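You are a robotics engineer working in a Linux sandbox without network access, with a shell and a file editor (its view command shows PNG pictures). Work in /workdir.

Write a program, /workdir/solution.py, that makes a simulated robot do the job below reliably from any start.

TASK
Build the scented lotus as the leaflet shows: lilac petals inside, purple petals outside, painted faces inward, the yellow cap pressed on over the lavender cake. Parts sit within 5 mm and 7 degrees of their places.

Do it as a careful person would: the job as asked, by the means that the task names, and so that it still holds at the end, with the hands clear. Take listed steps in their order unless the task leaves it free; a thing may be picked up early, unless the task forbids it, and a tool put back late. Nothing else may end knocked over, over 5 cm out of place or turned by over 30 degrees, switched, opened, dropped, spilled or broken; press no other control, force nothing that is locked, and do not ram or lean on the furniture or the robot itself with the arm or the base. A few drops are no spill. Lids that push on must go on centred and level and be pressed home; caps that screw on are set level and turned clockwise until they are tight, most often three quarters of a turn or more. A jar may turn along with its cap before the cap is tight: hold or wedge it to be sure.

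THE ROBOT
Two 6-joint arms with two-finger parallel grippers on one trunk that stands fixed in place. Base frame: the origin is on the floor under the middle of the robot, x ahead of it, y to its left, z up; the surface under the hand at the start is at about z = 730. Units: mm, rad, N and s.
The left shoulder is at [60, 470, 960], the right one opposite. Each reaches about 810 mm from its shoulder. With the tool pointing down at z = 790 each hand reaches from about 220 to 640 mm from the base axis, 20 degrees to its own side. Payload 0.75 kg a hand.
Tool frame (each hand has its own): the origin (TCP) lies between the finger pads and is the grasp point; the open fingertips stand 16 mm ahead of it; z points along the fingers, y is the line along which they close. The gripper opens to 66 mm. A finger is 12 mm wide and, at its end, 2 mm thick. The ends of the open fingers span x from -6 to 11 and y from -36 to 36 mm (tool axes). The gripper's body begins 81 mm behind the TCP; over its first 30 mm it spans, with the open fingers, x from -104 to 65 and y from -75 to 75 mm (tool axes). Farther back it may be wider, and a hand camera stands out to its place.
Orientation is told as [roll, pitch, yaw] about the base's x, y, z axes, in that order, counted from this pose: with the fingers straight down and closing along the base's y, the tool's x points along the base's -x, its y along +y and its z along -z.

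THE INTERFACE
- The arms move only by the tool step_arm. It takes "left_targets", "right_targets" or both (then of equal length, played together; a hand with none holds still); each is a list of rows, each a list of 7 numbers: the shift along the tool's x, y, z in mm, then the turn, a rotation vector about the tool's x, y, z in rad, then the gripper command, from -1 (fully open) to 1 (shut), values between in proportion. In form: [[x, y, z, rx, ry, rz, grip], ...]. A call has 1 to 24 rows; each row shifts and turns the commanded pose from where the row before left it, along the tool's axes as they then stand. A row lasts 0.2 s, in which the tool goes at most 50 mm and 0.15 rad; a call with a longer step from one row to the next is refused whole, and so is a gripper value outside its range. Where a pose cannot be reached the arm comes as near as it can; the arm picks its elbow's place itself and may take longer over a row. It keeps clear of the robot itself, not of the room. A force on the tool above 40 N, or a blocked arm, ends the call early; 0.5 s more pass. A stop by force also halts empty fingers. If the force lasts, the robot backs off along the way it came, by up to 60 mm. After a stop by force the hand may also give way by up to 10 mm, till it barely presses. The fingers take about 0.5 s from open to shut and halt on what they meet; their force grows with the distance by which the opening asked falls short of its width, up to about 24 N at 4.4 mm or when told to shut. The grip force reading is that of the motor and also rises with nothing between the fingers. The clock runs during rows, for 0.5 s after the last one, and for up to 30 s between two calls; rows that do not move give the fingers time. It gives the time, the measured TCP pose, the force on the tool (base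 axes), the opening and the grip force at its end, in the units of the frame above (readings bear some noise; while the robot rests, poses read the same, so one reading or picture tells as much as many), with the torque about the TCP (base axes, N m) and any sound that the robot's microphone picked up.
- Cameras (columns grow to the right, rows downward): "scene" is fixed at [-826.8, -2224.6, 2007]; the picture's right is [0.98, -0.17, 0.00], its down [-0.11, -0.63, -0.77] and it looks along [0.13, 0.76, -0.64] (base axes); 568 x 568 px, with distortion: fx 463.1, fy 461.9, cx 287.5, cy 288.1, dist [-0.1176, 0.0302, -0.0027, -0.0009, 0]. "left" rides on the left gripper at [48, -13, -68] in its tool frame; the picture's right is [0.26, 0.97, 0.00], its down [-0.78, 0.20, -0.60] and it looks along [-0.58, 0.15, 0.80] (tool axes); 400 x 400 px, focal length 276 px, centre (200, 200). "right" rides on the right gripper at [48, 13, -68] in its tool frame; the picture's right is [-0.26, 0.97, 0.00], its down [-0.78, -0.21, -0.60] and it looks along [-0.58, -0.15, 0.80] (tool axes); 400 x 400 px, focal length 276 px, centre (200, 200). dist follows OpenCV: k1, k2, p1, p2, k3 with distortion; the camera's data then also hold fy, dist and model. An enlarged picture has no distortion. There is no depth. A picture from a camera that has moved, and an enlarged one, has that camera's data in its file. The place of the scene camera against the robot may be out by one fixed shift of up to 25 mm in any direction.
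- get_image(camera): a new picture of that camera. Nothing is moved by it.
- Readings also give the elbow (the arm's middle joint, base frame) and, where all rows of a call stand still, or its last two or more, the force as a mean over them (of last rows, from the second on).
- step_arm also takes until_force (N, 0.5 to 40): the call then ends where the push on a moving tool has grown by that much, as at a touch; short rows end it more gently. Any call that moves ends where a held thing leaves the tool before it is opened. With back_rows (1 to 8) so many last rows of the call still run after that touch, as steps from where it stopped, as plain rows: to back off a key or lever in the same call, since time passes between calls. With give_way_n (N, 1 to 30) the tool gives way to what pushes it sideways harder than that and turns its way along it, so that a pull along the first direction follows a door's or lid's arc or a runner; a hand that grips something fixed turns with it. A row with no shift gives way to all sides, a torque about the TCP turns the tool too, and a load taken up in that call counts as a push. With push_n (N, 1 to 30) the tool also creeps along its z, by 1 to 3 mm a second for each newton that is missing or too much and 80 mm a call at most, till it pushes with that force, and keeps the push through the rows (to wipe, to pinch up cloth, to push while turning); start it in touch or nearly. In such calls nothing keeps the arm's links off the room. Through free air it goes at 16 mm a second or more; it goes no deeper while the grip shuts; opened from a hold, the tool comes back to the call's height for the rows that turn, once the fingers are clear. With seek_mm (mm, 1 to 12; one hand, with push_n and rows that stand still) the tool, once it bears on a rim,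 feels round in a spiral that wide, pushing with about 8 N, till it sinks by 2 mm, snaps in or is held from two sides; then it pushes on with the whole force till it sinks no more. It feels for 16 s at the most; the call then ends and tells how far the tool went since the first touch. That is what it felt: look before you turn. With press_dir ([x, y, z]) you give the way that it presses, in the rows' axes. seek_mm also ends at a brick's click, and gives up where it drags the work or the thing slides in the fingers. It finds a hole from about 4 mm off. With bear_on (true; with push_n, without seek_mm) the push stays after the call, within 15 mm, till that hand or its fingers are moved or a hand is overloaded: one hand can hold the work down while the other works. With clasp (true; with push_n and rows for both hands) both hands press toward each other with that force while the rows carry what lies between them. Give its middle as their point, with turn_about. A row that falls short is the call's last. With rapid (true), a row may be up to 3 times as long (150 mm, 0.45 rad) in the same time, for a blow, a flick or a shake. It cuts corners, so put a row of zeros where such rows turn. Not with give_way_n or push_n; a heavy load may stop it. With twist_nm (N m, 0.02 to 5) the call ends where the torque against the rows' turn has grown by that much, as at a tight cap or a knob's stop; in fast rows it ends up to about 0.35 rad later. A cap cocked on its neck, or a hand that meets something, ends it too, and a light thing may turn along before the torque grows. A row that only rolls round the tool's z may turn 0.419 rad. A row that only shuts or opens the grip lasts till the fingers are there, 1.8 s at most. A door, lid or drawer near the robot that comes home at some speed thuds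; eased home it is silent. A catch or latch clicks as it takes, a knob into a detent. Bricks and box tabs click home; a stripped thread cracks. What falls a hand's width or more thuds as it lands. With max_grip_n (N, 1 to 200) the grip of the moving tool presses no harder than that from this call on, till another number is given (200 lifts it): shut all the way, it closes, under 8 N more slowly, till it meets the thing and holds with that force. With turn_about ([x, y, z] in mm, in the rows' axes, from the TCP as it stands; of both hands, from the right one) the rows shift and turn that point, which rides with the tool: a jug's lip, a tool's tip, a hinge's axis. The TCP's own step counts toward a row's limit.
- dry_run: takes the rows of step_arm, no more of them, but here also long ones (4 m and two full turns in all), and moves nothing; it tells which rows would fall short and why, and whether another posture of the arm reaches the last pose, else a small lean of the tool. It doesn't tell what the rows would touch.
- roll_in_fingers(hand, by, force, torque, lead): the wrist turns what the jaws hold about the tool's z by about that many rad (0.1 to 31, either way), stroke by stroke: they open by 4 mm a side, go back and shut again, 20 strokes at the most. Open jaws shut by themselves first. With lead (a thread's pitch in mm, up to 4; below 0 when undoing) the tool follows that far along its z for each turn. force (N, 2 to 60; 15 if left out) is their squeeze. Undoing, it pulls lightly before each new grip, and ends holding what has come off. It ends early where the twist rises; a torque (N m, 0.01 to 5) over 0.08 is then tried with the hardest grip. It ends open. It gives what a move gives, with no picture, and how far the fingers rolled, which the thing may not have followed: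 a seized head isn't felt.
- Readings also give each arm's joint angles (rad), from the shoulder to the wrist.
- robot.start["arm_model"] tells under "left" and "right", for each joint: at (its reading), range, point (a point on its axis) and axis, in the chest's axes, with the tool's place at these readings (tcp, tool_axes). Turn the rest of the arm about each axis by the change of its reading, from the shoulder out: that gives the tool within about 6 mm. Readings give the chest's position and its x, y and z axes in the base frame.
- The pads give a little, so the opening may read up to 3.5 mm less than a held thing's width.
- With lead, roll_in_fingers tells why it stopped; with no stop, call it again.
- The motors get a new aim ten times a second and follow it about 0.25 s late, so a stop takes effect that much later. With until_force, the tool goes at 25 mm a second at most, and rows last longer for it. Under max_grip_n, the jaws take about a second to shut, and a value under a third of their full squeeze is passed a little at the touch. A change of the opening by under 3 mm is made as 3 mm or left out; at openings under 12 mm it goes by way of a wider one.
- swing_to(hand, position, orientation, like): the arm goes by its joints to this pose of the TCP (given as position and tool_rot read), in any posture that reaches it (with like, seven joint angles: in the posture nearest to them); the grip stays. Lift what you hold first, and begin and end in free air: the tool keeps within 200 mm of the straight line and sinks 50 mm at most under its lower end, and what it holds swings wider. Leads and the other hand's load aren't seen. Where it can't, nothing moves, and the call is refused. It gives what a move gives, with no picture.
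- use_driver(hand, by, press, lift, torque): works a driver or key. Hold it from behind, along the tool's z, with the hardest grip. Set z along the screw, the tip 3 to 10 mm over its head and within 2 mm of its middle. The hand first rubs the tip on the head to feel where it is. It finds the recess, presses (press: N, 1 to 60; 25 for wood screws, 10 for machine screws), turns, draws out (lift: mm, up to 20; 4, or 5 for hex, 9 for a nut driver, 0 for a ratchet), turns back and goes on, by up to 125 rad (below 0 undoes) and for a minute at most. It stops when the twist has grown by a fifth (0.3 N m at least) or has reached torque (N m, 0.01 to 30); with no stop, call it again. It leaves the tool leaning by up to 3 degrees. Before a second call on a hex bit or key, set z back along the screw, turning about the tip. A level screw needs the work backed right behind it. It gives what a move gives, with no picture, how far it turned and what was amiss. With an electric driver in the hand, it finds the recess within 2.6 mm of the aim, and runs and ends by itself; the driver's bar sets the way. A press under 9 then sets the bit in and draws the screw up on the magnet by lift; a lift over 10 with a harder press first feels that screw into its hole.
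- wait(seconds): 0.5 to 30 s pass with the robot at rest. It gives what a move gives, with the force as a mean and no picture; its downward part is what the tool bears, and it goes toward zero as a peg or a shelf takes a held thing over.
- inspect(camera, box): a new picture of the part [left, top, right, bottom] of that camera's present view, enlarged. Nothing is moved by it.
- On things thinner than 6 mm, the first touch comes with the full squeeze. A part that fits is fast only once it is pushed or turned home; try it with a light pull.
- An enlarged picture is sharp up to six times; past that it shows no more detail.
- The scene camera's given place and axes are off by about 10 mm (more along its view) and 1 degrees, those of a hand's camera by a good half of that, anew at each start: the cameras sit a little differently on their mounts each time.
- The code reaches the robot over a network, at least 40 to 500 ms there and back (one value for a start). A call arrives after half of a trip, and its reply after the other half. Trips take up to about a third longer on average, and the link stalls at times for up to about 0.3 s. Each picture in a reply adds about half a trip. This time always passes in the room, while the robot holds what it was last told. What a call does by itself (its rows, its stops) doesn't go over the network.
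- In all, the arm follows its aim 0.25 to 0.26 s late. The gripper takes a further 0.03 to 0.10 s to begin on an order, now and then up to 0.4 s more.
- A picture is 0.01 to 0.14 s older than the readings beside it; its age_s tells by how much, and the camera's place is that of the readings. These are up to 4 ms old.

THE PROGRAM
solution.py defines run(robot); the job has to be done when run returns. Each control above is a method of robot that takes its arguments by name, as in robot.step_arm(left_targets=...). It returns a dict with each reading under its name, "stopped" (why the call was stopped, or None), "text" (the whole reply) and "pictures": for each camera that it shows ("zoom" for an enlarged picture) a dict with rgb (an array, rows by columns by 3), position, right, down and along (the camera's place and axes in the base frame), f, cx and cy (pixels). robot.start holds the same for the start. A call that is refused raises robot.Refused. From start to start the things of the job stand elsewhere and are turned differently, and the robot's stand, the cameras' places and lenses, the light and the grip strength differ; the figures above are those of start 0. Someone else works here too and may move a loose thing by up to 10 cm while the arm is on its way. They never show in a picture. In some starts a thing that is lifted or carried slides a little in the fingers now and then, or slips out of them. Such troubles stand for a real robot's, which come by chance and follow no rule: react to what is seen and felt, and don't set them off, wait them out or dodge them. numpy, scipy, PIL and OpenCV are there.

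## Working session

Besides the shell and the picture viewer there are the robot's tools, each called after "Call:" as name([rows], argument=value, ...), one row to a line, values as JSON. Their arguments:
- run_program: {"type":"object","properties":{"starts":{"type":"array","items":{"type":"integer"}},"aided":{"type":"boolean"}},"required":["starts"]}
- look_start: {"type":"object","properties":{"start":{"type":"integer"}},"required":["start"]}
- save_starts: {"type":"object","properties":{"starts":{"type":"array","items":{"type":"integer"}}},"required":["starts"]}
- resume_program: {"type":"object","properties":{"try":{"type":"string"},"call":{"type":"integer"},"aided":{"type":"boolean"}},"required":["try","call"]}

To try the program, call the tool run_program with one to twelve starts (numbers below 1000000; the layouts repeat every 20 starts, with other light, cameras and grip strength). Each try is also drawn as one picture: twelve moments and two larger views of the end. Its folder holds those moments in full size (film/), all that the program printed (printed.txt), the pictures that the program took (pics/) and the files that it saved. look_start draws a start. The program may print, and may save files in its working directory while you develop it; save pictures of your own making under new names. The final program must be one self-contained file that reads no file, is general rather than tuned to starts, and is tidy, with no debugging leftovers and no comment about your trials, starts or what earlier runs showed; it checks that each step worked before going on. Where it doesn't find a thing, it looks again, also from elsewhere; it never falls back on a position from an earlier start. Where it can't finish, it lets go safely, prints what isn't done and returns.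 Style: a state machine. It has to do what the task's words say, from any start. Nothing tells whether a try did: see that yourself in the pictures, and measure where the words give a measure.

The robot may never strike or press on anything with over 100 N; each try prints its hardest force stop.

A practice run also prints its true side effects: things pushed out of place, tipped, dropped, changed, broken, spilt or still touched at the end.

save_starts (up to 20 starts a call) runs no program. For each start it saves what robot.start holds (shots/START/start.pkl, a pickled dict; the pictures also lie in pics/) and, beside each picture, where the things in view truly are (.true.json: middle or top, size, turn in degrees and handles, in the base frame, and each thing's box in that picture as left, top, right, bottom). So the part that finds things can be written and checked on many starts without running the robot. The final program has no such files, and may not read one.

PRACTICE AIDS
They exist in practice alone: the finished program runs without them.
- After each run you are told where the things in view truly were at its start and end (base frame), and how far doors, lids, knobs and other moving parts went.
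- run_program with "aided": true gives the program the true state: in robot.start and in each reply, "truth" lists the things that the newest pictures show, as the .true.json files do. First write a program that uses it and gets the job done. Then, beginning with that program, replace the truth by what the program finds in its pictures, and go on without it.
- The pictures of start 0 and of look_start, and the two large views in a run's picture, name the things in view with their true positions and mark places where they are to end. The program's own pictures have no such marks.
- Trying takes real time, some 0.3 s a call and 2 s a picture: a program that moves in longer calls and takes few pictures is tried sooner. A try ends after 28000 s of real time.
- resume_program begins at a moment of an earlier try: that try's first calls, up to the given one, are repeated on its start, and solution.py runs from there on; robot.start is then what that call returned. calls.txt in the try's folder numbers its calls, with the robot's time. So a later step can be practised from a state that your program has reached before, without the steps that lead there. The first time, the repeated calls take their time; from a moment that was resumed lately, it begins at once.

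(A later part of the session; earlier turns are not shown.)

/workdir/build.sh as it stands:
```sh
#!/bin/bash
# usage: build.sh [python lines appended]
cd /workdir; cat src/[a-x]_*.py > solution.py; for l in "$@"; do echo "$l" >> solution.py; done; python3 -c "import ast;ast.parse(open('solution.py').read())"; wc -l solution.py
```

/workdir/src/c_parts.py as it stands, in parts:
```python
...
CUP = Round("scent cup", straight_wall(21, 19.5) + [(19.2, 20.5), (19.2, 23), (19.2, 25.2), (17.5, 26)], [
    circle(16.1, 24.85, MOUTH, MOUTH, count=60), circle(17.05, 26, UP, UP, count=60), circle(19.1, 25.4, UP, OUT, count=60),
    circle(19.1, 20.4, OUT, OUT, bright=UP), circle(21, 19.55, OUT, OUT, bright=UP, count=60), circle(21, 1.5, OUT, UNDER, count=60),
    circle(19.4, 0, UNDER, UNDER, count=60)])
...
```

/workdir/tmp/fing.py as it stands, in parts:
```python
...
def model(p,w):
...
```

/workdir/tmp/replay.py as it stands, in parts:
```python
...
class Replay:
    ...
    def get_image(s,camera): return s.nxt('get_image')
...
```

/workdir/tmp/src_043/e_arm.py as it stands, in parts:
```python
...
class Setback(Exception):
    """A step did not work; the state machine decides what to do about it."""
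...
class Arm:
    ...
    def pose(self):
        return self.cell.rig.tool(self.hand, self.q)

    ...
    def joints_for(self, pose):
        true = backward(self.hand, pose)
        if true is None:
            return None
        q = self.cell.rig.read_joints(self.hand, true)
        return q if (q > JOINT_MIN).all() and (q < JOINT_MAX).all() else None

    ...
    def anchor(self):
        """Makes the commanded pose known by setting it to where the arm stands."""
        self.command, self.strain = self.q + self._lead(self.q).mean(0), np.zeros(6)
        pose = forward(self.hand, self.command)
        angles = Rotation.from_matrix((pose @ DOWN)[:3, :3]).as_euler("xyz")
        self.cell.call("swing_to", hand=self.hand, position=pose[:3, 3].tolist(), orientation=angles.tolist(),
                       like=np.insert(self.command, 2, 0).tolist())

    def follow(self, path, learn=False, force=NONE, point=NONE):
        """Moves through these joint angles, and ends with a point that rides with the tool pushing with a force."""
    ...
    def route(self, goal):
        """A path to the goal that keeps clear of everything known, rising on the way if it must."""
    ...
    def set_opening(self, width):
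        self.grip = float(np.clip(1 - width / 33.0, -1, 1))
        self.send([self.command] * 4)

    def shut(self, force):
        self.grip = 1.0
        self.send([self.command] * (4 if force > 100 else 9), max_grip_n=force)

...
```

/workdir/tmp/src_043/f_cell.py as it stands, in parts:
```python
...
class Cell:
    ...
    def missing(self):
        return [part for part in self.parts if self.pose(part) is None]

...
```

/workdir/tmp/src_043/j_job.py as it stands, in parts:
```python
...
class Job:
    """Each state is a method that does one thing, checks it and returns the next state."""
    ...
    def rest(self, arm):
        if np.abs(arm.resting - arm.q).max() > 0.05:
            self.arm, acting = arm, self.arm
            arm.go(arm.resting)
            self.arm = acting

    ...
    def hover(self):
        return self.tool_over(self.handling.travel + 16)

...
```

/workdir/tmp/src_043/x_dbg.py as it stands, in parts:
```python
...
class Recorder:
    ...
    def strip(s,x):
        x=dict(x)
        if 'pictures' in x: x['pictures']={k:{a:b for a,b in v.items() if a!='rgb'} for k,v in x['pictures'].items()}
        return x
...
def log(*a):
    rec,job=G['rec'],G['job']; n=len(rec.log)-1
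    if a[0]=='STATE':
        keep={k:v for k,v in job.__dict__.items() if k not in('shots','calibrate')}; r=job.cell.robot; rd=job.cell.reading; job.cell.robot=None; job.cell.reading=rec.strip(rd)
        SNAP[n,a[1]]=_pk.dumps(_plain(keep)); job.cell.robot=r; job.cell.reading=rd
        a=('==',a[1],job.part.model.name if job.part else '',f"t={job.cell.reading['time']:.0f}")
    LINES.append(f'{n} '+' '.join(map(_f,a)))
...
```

```bash
cd /workdir && cat runs/044_start199/trace.txt | cut -c1-200 | grep -v "base 0" | head -90
```

```text
0 == look_near scent cup t=138
9 found scent cup (0.81 [521.  171.7 770. ]) (0.50 [642.1  51.9 776.7]) (0.42 [647.  110.8 763.2]) (0.41 [642.8 183.6 754.4])
9 parts (sce [521. 172. 757.] 0) (lav [282. 154. 741.] 0) (yel [ 560. -192.  741.] 0) (lil [367. 292. 744.] -1) (lil [549. 402. 745.] 3) (lil [428. 330. 745.] 2) (lil [307. 255. 743.] 1) (lil [486. 36
9 == choose scent cup t=155
9 == examine scent cup t=155
17 posture (0.77 0.78 548 [-0.  0. -1.]) (0.64 0.79 502 [ 0.5 -0.1 -0.9]) (0.63 0.77 503 [ 0.4 -0.4 -0.8]) (0.61 0.78 535 [ 0.2 -0.4 -0.9]) (0.61 0.78 527 [ 0.   0.5 -0.8]) (0.58 0.79 515 [ 0.4  0.5 -
17 examined [522.1 172.9 753.8] [-0.  0. -1.] [515.2 171.3 766.4]
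17 == plan scent cup t=171
17 grasp left [0.6 0.  0.8] 4.56 60 [374.8 180.9 761.7]
17 == approach scent cup t=171
22 loose 0.81 436 [ 0.6 -1.  -0.4 -1.6  1.6 -0. ] [522.4 171.5 753.4]
22 == take scent cup t=207
24 grip 41.20 14.50
25 == carry scent cup t=215
27 == align scent cup t=222
29 held 0.81 183 [ 0.4 -0.  -0.8 -0.1 -1.3 -0. ]
29 held final 0.77 184 [-0.  -0.   0.1  0.  -0.8  0. ]
29 offset [-26.2  -0.4   0.2] [-1.5  1.2 -0.2]
29 == set_down scent cup t=222
30 lower -1.50 0.00 [ 0.5 -1.5  0.2] [-4.4  6.6  0.8] 40.90 None
30 == release scent cup t=224
33 == choose scent cup t=229
33 == examine scent cup t=229
42 posture (0.74 0.48 457 [ 0.7  0.7 -0. ]) (0.73 0.48 456 [ 0.7  0.7 -0. ]) (0.73 0.48 455 [ 0.7  0.7 -0. ]) (0.68 0.48 560 [-0.7 -0.7  0.1]) (0.65 0.47 479 [-0.7 -0.7  0.1]) (0.55 0.46 465 [ 0.6  0.
42 examined [387.1 186.2 760.2] [ 0.7  0.7 -0. ] [385.7 191.6 767.2]
42 == plan scent cup t=245
42 grasp left [-0.6  0.  -0.8] 6.35 60 [504.  230.1 740.7]
42 == approach scent cup t=245
48 loose 0.79 692 [ 0.5 -0.8  0.5 -1.   1.1 -0.4] [387.7 185.3 760.4]
48 == take scent cup t=271
53 grip 41.20 12.70
54 == carry scent cup t=283
56 == align scent cup t=290
58 held 0.80 540 [-0.4 -0.1 -0.7 -0.2 -0.5 -0.1]
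58 held final 0.73 540 [ 0.1  0.2  0.1 -0.5  0.4 -0.4]
58 offset [-1.2 -0.3 26.1] [0.6 0.7 0.1]
58 == set_down scent cup t=290
59 lower -1.50 0.00 [ 1.7 -0.8  0.4] [-6.1  4.   4.3] 41.20 None
59 == release scent cup t=292
62 == choose scent cup t=297
62 == examine scent cup t=297
70 posture (0.84 0.32 718 [ 0. -0.  1.]) (0.84 0.32 718 [0. 0. 1.]) (0.84 0.32 719 [ 0. -0.  1.]) (0.84 0.32 720 [0. 0. 1.]) (0.84 0.32 720 [0. 0. 1.]) (0.84 0.32 722 [0. 0. 1.])
70 examined [504.8 228.9 753.1] [ 0. -0.  1.] [498.9 226.3 774.7]
70 == plan scent cup t=310
70 grasp left [-0.2  0.  -1. ] 1.25 60 [464.   30.1 764.7]
70 == approach scent cup t=310
75 loose 0.79 662 [ 1.   0.1  0.6  0.3 -0.3 -0. ] [505.7 228.9 753.6]
75 == take scent cup t=326
78 grip 40.90 13.40
79 == carry scent cup t=335
81 == align scent cup t=343
83 held 0.81 603 [-0.7  0.1 -1.1  0.6  0.1  0.1]
83 held final 0.72 605 [ 0.1 -0.  -0.1 -0.1 -0.1 -0. ]
83 offset [ 1.5  3.  27.4] [-0.7  0.3  0.1]
83 == enter scent cup t=343
84 lower 15.10 0.00 [-0.3 -0.  16.8] [ 6.  11.7  1.3] 40.90 None
84 mouth [-0.3 -0.  16.8]
85 lower 2.60 0.00 [0.7 0.1 3.5] [-2.  -1.7  2.8] 40.90 None
85 == press scent cup t=346
86 lower -2 0 [ 0.8  0.3 -0.5] [1.9 4.1 6.5] 40.90 None
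87 lower -2 4 [ 0.4 -0.9  0.2] [-1.8 -1.2  9.4] 40.90 None
89 held 0.81 547 [-0.2 -0.1 -0.4  0.4 -0.1  0.1]
89 held final 0.74 551 [ 0.  -0.1 -0.2  0.2 -0.2  0. ]
89 pressed [0.7 0.3 0.1] [-0.7 -0.6 57. ]
89 == release scent cup t=349
92 == choose scent cup t=354
92 == check scent cup t=354
97 seated scent cup 0.80 646 [ 0.2 -0.5  0.4 -0.1 -0.3 -0. ]
97 == choose scent cup t=363
97 == examine lavender cake t=363
104 posture (0.77 0.79 311 [-0.  0.  1.]) (0.77 0.79 311 [-0.  0.  1.]) (0.77 0.79 312 [-0.  0.  1.]) (0.77 0.79 312 [-0.  0.  1.]) (0.77 0.79 312 [-0. -0.  1.]) (0.77 0.79 312 [-0. -0.  1.])
104 examined [281.1 154.5 754.9] [-0.  0.  1.] [282.1 154.2 753.9]
104 == plan lavender cake t=373
104 grasp left [ 0.2  0.  -1. ] 0.23 48 [463.5  29.6 770.7]
104 == approach lavender cake t=373
109 loose 0.78 306 [-0.9 -0.9  2.1 -0.2 -0.1 -0. ] [280.2 153.7 757. ]
109 == take lavender cake t=385
112 grip 30.00 2.40
113 == carry lavender cake t=395
114 == align lavender cake t=400
116 held 0.74 228 [-0.9 -0.2  0.7 -0.1 -0.1  0. ]
116 held final 0.71 228 [ 0.   0.   0.  -0.1  0.2  0. ]
116 offset [-0.8  1.  34.4] [-0.2  0.   0.2]
116 == enter lavender cake t=400
117 lower 24.50 0.00 [-0.3  0.9 23. ] [3.5 7.  0.5] 30.00 None
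117 mouth [-0.3  0.9 23. ]
118 lower 12.00 0.00 [ 0.9 -0.7 12. ] [-1.2 -0.3  2.5] 30.00 None
118 == press lavender cake t=403
119 lower -0.50 0 [ 0.4 -1.1  0.4] [ 5.6 10.1  2.7] 30.20 None
119 == release lavender cake t=405
```

```bash
cd /workdir && ./build.sh && cat > tmp/slips.py <<'E'
import glob,re,collections
n=0; C=collections.Counter(); carries=collections.Counter()
for f in sorted(glob.glob('/workdir/runs/*/trace.txt')):
    run=f.split('/')[-2]
    if run[:3] in('039','040','041','042','044'): continue
    part=''; st=''
    for l in open(f):
        m=re.match(r'(\d+) == (\w+) (.*) t=',l)
        if m:
            st,part=m.group(2),m.group(3)
            if st=='carry': carries[part]+=1
        if 'SETBACK' in l and ('left the tool' in l or 'does not show' in l): print(run,st,part,l[:90].strip())
        if 'held again' in l:
            v=[float(x) for x in re.findall(r'-?\d+\.\d*',l.split('[')[1])]
            if sum(x*x for x in v[:3])**.5>7 or max(map(abs,v[3:]))>6: print('   slide',run,st,part,l[:90].strip())
print(carries)
E
python3 tmp/slips.py | tail -70
```

```text
2456 solution.py
   slide 023_start124 press lilac petal 271 held again 0.66 79 [-2.6  2.7 11.6 -1.1  0.7  0.7]
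   slide 023_start124 press lilac petal 313 held again 0.68 88 [ 1.1  1.3 10.8  0.1  4.5  1.1]
   slide 023_start124 press purple petal 386 held again 0.68 99 [-4.7 -2.1 13.   0.5 -3.3  0.8]
   slide 023_start125 press lilac petal 180 held again 0.66 77 [-3.2  2.3 11.9 -1.  -0.   1.3]
   slide 023_start125 press lilac petal 267 held again 0.68 81 [-3.6  2.2 11.9 -0.6  0.7  1.2]
   slide 023_start125 press lilac petal 354 held again 0.68 72 [-3.   1.9 12.2 -0.6  0.4  1.5]
   slide 023_start125 press purple petal 480 held again 0.71 113 [ 0.1  1.1  9.8 -1.5  2.1 -1.1]
   slide 023_start126 press purple petal 537 held again 0.67 95 [-0.2 -1.3 11.2 -0.1  0.8  0.1]
023_start127 align scent cup 69 SETBACK the scent cup does not show in the hand
   slide 023_start128 press purple petal 385 held again 0.70 125 [ 2.1  1.7 10.1 -2.   5.  -1.4]
   slide 023_start128 press purple petal 434 held again 0.68 126 [ 0.6  0.6 12.3 -1.1  2.8 -1.2]
   slide 023_start128 align purple petal 481 held again 0.62 267 [-8.5 -0.3 12.6 -0.  -4.8 -0.7]
   slide 023_start128 press purple petal 537 held again 0.68 129 [-22.9  -0.8  17.    0.3 -14.   -1.8]
   slide 023_start128 align purple petal 541 held again 0.70 276 [20.6  0.2 -3.4 -0.3 12.9  1.5]
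   slide 023_start128 press purple petal 603 held again 0.69 105 [-0.4  0.6 11.1 -0.8  2.1 -1. ]
   slide 023_start130 press purple petal 508 held again 0.68 90 [-0.5  0.2 10.6 -0.7  0.1 -1.2]
   slide 023_start130 press purple petal 554 held again 0.67 92 [-0.6  1.  10.7 -1.1  0.  -1.2]
   slide 023_start130 align purple petal 602 held again 0.58 213 [ 8.4  2.1  4.1 -0.   1.2  2.6]
   slide 023_start130 align purple petal 605 held again 0.63 196 [-10.8  -2.3   0.6   1.5  -2.1  -0.8]
   slide 023_start130 align purple petal 634 held again 0.66 118 [-19.9  -3.7  -5.6   2.4 -21.9  -2.5]
   slide 023_start134 press lilac petal 250 held again 0.65 80 [-2.1  4.  10.8 -1.6  2.2  2.8]
   slide 023_start134 press lilac petal 294 held again 0.65 82 [-2.8  2.9 11.6 -1.2  0.9  1.3]
   slide 023_start134 press lilac petal 344 held again 0.65 82 [-3.4  3.5 12.1 -1.6  0.4  1.2]
   slide 023_start134 press purple petal 468 held again 0.61 152 [-40.2  -4.6  -2.    2.  -13.5   5.4]
   slide 023_start134 press purple petal 479 held again 0.58 142 [17.8  2.8 12.3 -0.9 -2.  -1.2]
   slide 023_start134 align purple petal 483 held again 0.62 154 [-11.2  -2.6  -0.    1.5  -7.7   2. ]
   slide 024_start123 align lilac petal 380 held again 0.79 142 [ 5.6 -4.2  5.1  2.3  1.  -0.1]
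   slide 024_start123 align lilac petal 424 held again 0.53 151 [ 4.4 -3.1  6.9  1.9  2.6 -2.2]
   slide 024_start123 press lilac petal 437 held again 0.52 64 [-5.4  0.6 -4.9 -0.9 -4.  -0.7]
   slide 024_start126 align lilac petal 168 held again 0.79 151 [ 2.4 -4.3  6.1  2.8  1.7 -0.1]
   slide 024_start126 align lilac petal 228 held again 0.78 137 [-0.3 -4.6  7.9  3.5  0.1  0.4]
   slide 024_start126 align lilac petal 289 held again 0.78 150 [ 2.9 -5.6  4.4  3.7  2.2 -0.5]
   slide 024_start134 press purple petal 708 held again 0.59 101 [12.7  9.2 -0.3 -5.3  7.4 -0.2]
   slide 024_start134 align purple petal 826 held again 0.61 173 [-8.6 -8.  -3.4  6.2 -6.2  1.4]
   slide 024_start134 align purple petal 830 held again 0.61 176 [ 5.3  4.5  2.9 -2.9  3.6 -0.5]
   slide 024_start134 align purple petal 847 held again 0.60 175 [-6.3 -7.8 -4.   6.1 -4.9  0.8]
   slide 024_start134 align purple petal 851 held again 0.61 181 [ 6.   5.1  2.7 -3.2  4.  -0.3]
   slide 024_start134 align purple petal 861 held again 0.60 176 [-6.7 -5.3 -2.4  4.5 -5.4  1.4]
   slide 024_start134 align purple petal 865 held again 0.62 181 [ 5.1  4.3  2.4 -2.9  3.8 -0.2]
   slide 024_start134 press purple petal 875 held again 0.57 117 [12.8  8.6 -2.9 -5.3  7.9  0.4]
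   slide 024_start134 align purple petal 938 held again 0.59 186 [-4.3 -6.7 -3.9  5.6 -3.5  0.8]
   slide 025_start123 align lilac petal 369 held again 0.79 144 [ 2.8 -0.   6.6  0.  -0.2 -0. ]
   slide 025_start126 press scent cup 75 held again 0.78 521 [-2.6  0.3  0.4 -0.6 -7.1  0.4]
   slide 025_start126 align purple petal 708 held again 0.79 106 [ 2.9  0.   6.8 -0.   1.1 -0. ]
   slide 025_start130 press scent cup 73 held again 0.80 525 [-4.3 -0.1  0.8  1.5 -9.7 -1.3]
025_start131 release lavender cake 136 SETBACK the left arm was stopped: stopped in row 4 (left hand): the held thing left th
   slide 025_start133 press purple petal 451 held again 0.55 108 [-3.8  0.  -6.5 -0.  -1.6  0. ]
   slide 026_start141 align lilac petal 391 held again 0.79 148 [ 2.3 -0.  11.5  0.   1.6  0. ]
   slide 026_start141 align purple petal 553 held again 0.63 174 [ 1.6  0.   9.9  0.  -0.1  0. ]
   slide 026_start146 press scent cup 79 held again 0.79 526 [-3.5  0.6 -0.3 -0.9 -7.5  0.1]
   slide 026_start146 press purple petal 704 held again 0.84 40 [ 1.2  0.  -8.  -0.   2.4  0. ]
   slide 026_start148 align scent cup 79 held again 0.81 590 [ 1.9  0.9  0.9 -1.4 10.3  0.1]
   slide 026_start154 press scent cup 81 held again 0.81 520 [ -2.9   0.4   0.   -1.1 -10.1   0.4]
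   slide 026_start154 align lilac petal 157 held again 0.62 151 [ 1.6  0.  10.9 -0.  -1.1 -0. ]
   slide 029_start162 align purple petal 668 held again 0.72 127 [ 0.1  0.   8.6 -0.  -4.5 -0. ]
   slide 029_start162 align purple petal 716 held again 0.73 123 [ 0.1  0.   7.5 -0.  -3.8 -0. ]
   slide 036_start131 align lilac petal 447 held again 0.69 128 [-1.4  0.  -7.1 -0.   0.2 -0. ]
   slide 036_start162 align purple petal 545 held again 0.73 121 [-0.6 -0.   9.8  0.  -4.6 -0. ]
   slide 036_start162 align purple petal 824 held again 0.78 122 [-0.3  0.   7.9 -0.  -4.1 -0. ]
036_start184 align scent cup 69 SETBACK the scent cup does not show in the hand
   slide 036_start188 press purple petal 672 held again 0.63 100 [-5.2  0.  -4.7 -0.  -3.5  0. ]
   slide 036_start188 press purple petal 687 held again 0.61 105 [-6.5  0.  -3.7 -0.  -4.2  0. ]
   slide 043_start202 press scent cup 84 held again 0.78 540 [ 1.4 -0.3 -1.4  0.4  6.7  0. ]
   slide 043_start202 align scent cup 88 held again 0.79 584 [-1.9  0.1 -0.6 -0.1 -6.3 -0.2]
043_start207 press lavender cake 115 SETBACK the left arm was stopped: stopped in row 3 (left hand): the held thing left th
   slide 043_start210 align lilac petal 295 held again 0.77 137 [ 1.1 -0.   9.9  0.   1.4  0. ]
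   slide 043_start210 press purple petal 607 held again 0.61 111 [-5.5  0.  -4.6  0.  -3.   0. ]
   slide 043_start212 press purple petal 621 held again 0.62 99 [-5.8  0.  -4.1 -0.  -3.5  0. ]
   slide 043_start212 align purple petal 626 held again 0.60 167 [ 4.9 -0.   5.3  0.   2.7  0. ]
Counter({'lilac petal': 419, 'purple petal': 403, 'lavender cake': 112, 'scent cup': 102, 'yellow cap': 98})
```

```bash
cd /workdir && python3 tmp/slips.py | grep -v slide; ls runs | sed 's/_start.*//' | uniq -c | tr '\n' ' '; for r in 026_start141 043_start210 026_start154; do echo; echo $r; grep -B12 -A6 "held again 0.7[79] 1[34][78]\|held again 0.62 151" runs/$r/trace.txt | cut -c1-150 | head -24; done
```

```text
022_start109 take lavender cake 400 SETBACK the left arm was stopped: stopped in row 7 (left hand): the held thing left th
022_start14 carry scent cup 65 SETBACK the left arm was stopped: stopped in row 12 (left hand): the held thing left th
023_start121 take scent cup 65 SETBACK the left arm was stopped: stopped in row 5 (left hand): the held thing left the
023_start127 align scent cup 69 SETBACK the scent cup does not show in the hand
025_start131 release lavender cake 136 SETBACK the left arm was stopped: stopped in row 4 (left hand): the held thing left th
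036_start184 align scent cup 69 SETBACK the scent cup does not show in the hand
043_start207 press lavender cake 115 SETBACK the left arm was stopped: stopped in row 3 (left hand): the held thing left th
Counter({'lilac petal': 419, 'purple petal': 403, 'lavender cake': 112, 'scent cup': 102, 'yellow cap': 98})
      1 002       1 003       1 004       1 005       3 006       1 007       1 008       4 009       1 010       1 011       2 012       3 013       2 014       2 015       1 016       1 017       3 018      10 019       1 020       4 021       4 022      12 023       5 024       8 025      12 026       1 027       1 028       8 029       1 030       1 031       1 032       1 033       1 034       1 035      12 036       1 037       1 038       1 039       1 040      12 041       1 042      12 043       1 044 
026_start141
374 grasp left [ 0.   0.1 -1. ] 0.39 34 [432.6  55.8 770.3]
374 == approach lilac petal t=748
379 loose 0.81 178 [-2.8 -3.   1.1 -0.5  4.1 -2.1] [549.6 404.5 811.7]
379 == take lilac petal t=760
382 grip 2.80 33.20
383 == carry lilac petal t=770
385 == post_lookout lilac petal t=782
388 lookout True [ 0.4 -0.6  0.7] -0.81
388 == align lilac petal t=791
390 base 0.71 722 [ 1.5  0.2 -0.1 -0.1  0.1  0.1]
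391 base 0.74 407 [ 0.1  1.   0.9  0.   0.1 -0.1]
391 held 0.79 148 [ 2.2 -0.  11.5  0.   1.6  0. ]
391 held again 0.79 148 [ 2.3 -0.  11.5  0.   1.6  0. ]
391 held final 0.71 427 [-0.2 -0.1 -0.1  0.4 -0.1  0.5]
391 offset [ 3.9  1.9 21. ] [-1.5  0.6  0.5]
392 == align lilac petal t=796
394 base 0.72 765 [-0.7  0.6 -1.2  0.   0.1 -0. ]
395 base 0.74 422 [ 2.   0.5  2.1  0.1  0.  -0.1]
395 held 0.80 153 [ 0.1 -0.   0.3  0.   0.1  0. ]

043_start210
278 grasp left [ 0.   0.1 -1. ] 0.87 34 [426.5  53.3 770. ]
278 == approach lilac petal t=584
283 loose 0.83 145 [-2.5 -2.9  0.9 -1.1  3.5  0.1] [434.6 325.7 811.4]
283 == take lilac petal t=597
286 grip 2.90 33.70
287 == carry lilac petal t=607
289 == post_lookout lilac petal t=617
292 lookout True [ 0.5 -0.7  0.5] -0.90
292 == align lilac petal t=627
294 base 0.75 592 [ 2.2 -0.4 -1.3  0.4  0.2  0.1]
295 base 0.73 562 [-2.9 -2.9 -3.1 -0.2  0.4  0.3]
295 held 0.77 137 [ 1.1 -0.   9.9  0.   1.4  0. ]
295 held again 0.77 137 [ 1.1 -0.   9.9  0.   1.4  0. ]
295 held final 0.72 385 [-0.2 -0.4 -0.5  0.5 -0.  -0.1]
295 offset [ 3.7  0.6 25.3] [-1.5  0.4 -0.1]
296 == align lilac petal t=634
298 base 0.76 704 [-0.8 -0.7 -1.9  0.4  0.1 -0.1]
299 base 0.74 554 [-0.8 -1.9 -1.6 -0.   0.3  0.3]
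299 held 0.78 154 [ 0.2 -0.  -0.1  0.   0.4  0. ]

026_start154
137 == make_room lavender cake t=307
137 == approach lilac petal t=307
141 loose 0.78 132 [ 0.7 -1.6  3.2 -0.7  1.5 -1.9] [645.9 407.  811.1]
141 == take lilac petal t=318
148 grip 3.10 32.60
149 == carry lilac petal t=334
151 == post_lookout lilac petal t=344
154 lookout True [ 0.4 -0.6  0.7] -0.69
154 == align lilac petal t=354
156 base 0.77 1046 [ 0.3 -0.9  0.4 -0.  -0.1  0. ]
157 base 0.72 508 [-1.9  0.7 -1.2 -0.1  0.3  0.1]
157 held 0.55 148 [ 1.3 -0.   6.8  0.  -1.2 -0. ]
157 held again 0.62 151 [ 1.6  0.  10.9 -0.  -1.1 -0. ]
157 held final 0.67 399 [ 0.1 -0.2  0.1  0.4  0.1 -0.2]
157 offset [ 1.4 -0.7 23.7] [ 0.8 -0.4  0.7]
158 == align lilac petal t=359
160 base 0.77 1034 [ 0.4  1.   0.3  0.2 -0.2 -0. ]
161 base 0.73 517 [-1.9  0.4 -0.3 -0.1  0.2  0.2]
161 held 0.66 151 [ 0.1 -0.  -0.4 -0.   0.5 -0. ]
```

```bash
cd /workdir && cat > tmp/drop2.py <<'E'
_carry=Job.carry
def _rng(self): return np.random.default_rng(int(abs(self.cell.robot.start['left_position'][0]*1000+self.cell.robot.start['right_position'][1]*77)))
def carry(self):
    f=_rng(self).uniform(0.1,1.0,2)[1]
    if not G.get('dropped'):
        G['dropped']=self.part; arm=self.arm=self.grasp.arm; self.rest(arm.other)
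        path=arm.route(arm.joints_for(self.hover())); arm.follow(path[:max(2,int(f*len(path)))])
        log('DROP',self.part.model.name,f,(arm.pose@self.held)[:3,3]); print('DROP',self.part.model.name,round(f,2),(arm.pose@self.held)[:3,3].round())
        arm.set_opening(arm.opening+14); arm.shut(20); arm.anchor()
        raise Setback('dropped on purpose')
    return _carry(self)
Job.carry=carry
_choose=Job.choose
def choose(self):
    P=self.cell.parts
    if P[0].model is CUP and not self.cell.missing():
        P[:]=(P[3:] if _rng(self).uniform()<0.5 else P[8:]+P[3:8])+P[:3]
    if G.get('dropped') and DONE(self): return self.stop
    return _choose(self)
Job.choose=choose
def stop(self):
    for a in self.cell.arms.values(): self.rest(a)
    self.cell.robot.get_image(camera='scene')
Job.stop=stop
E
./build.sh "$(cat tmp/drop2.py)" "DONE=lambda j: j.count(j.look_near)>0"
```

```text
2481 solution.py
```

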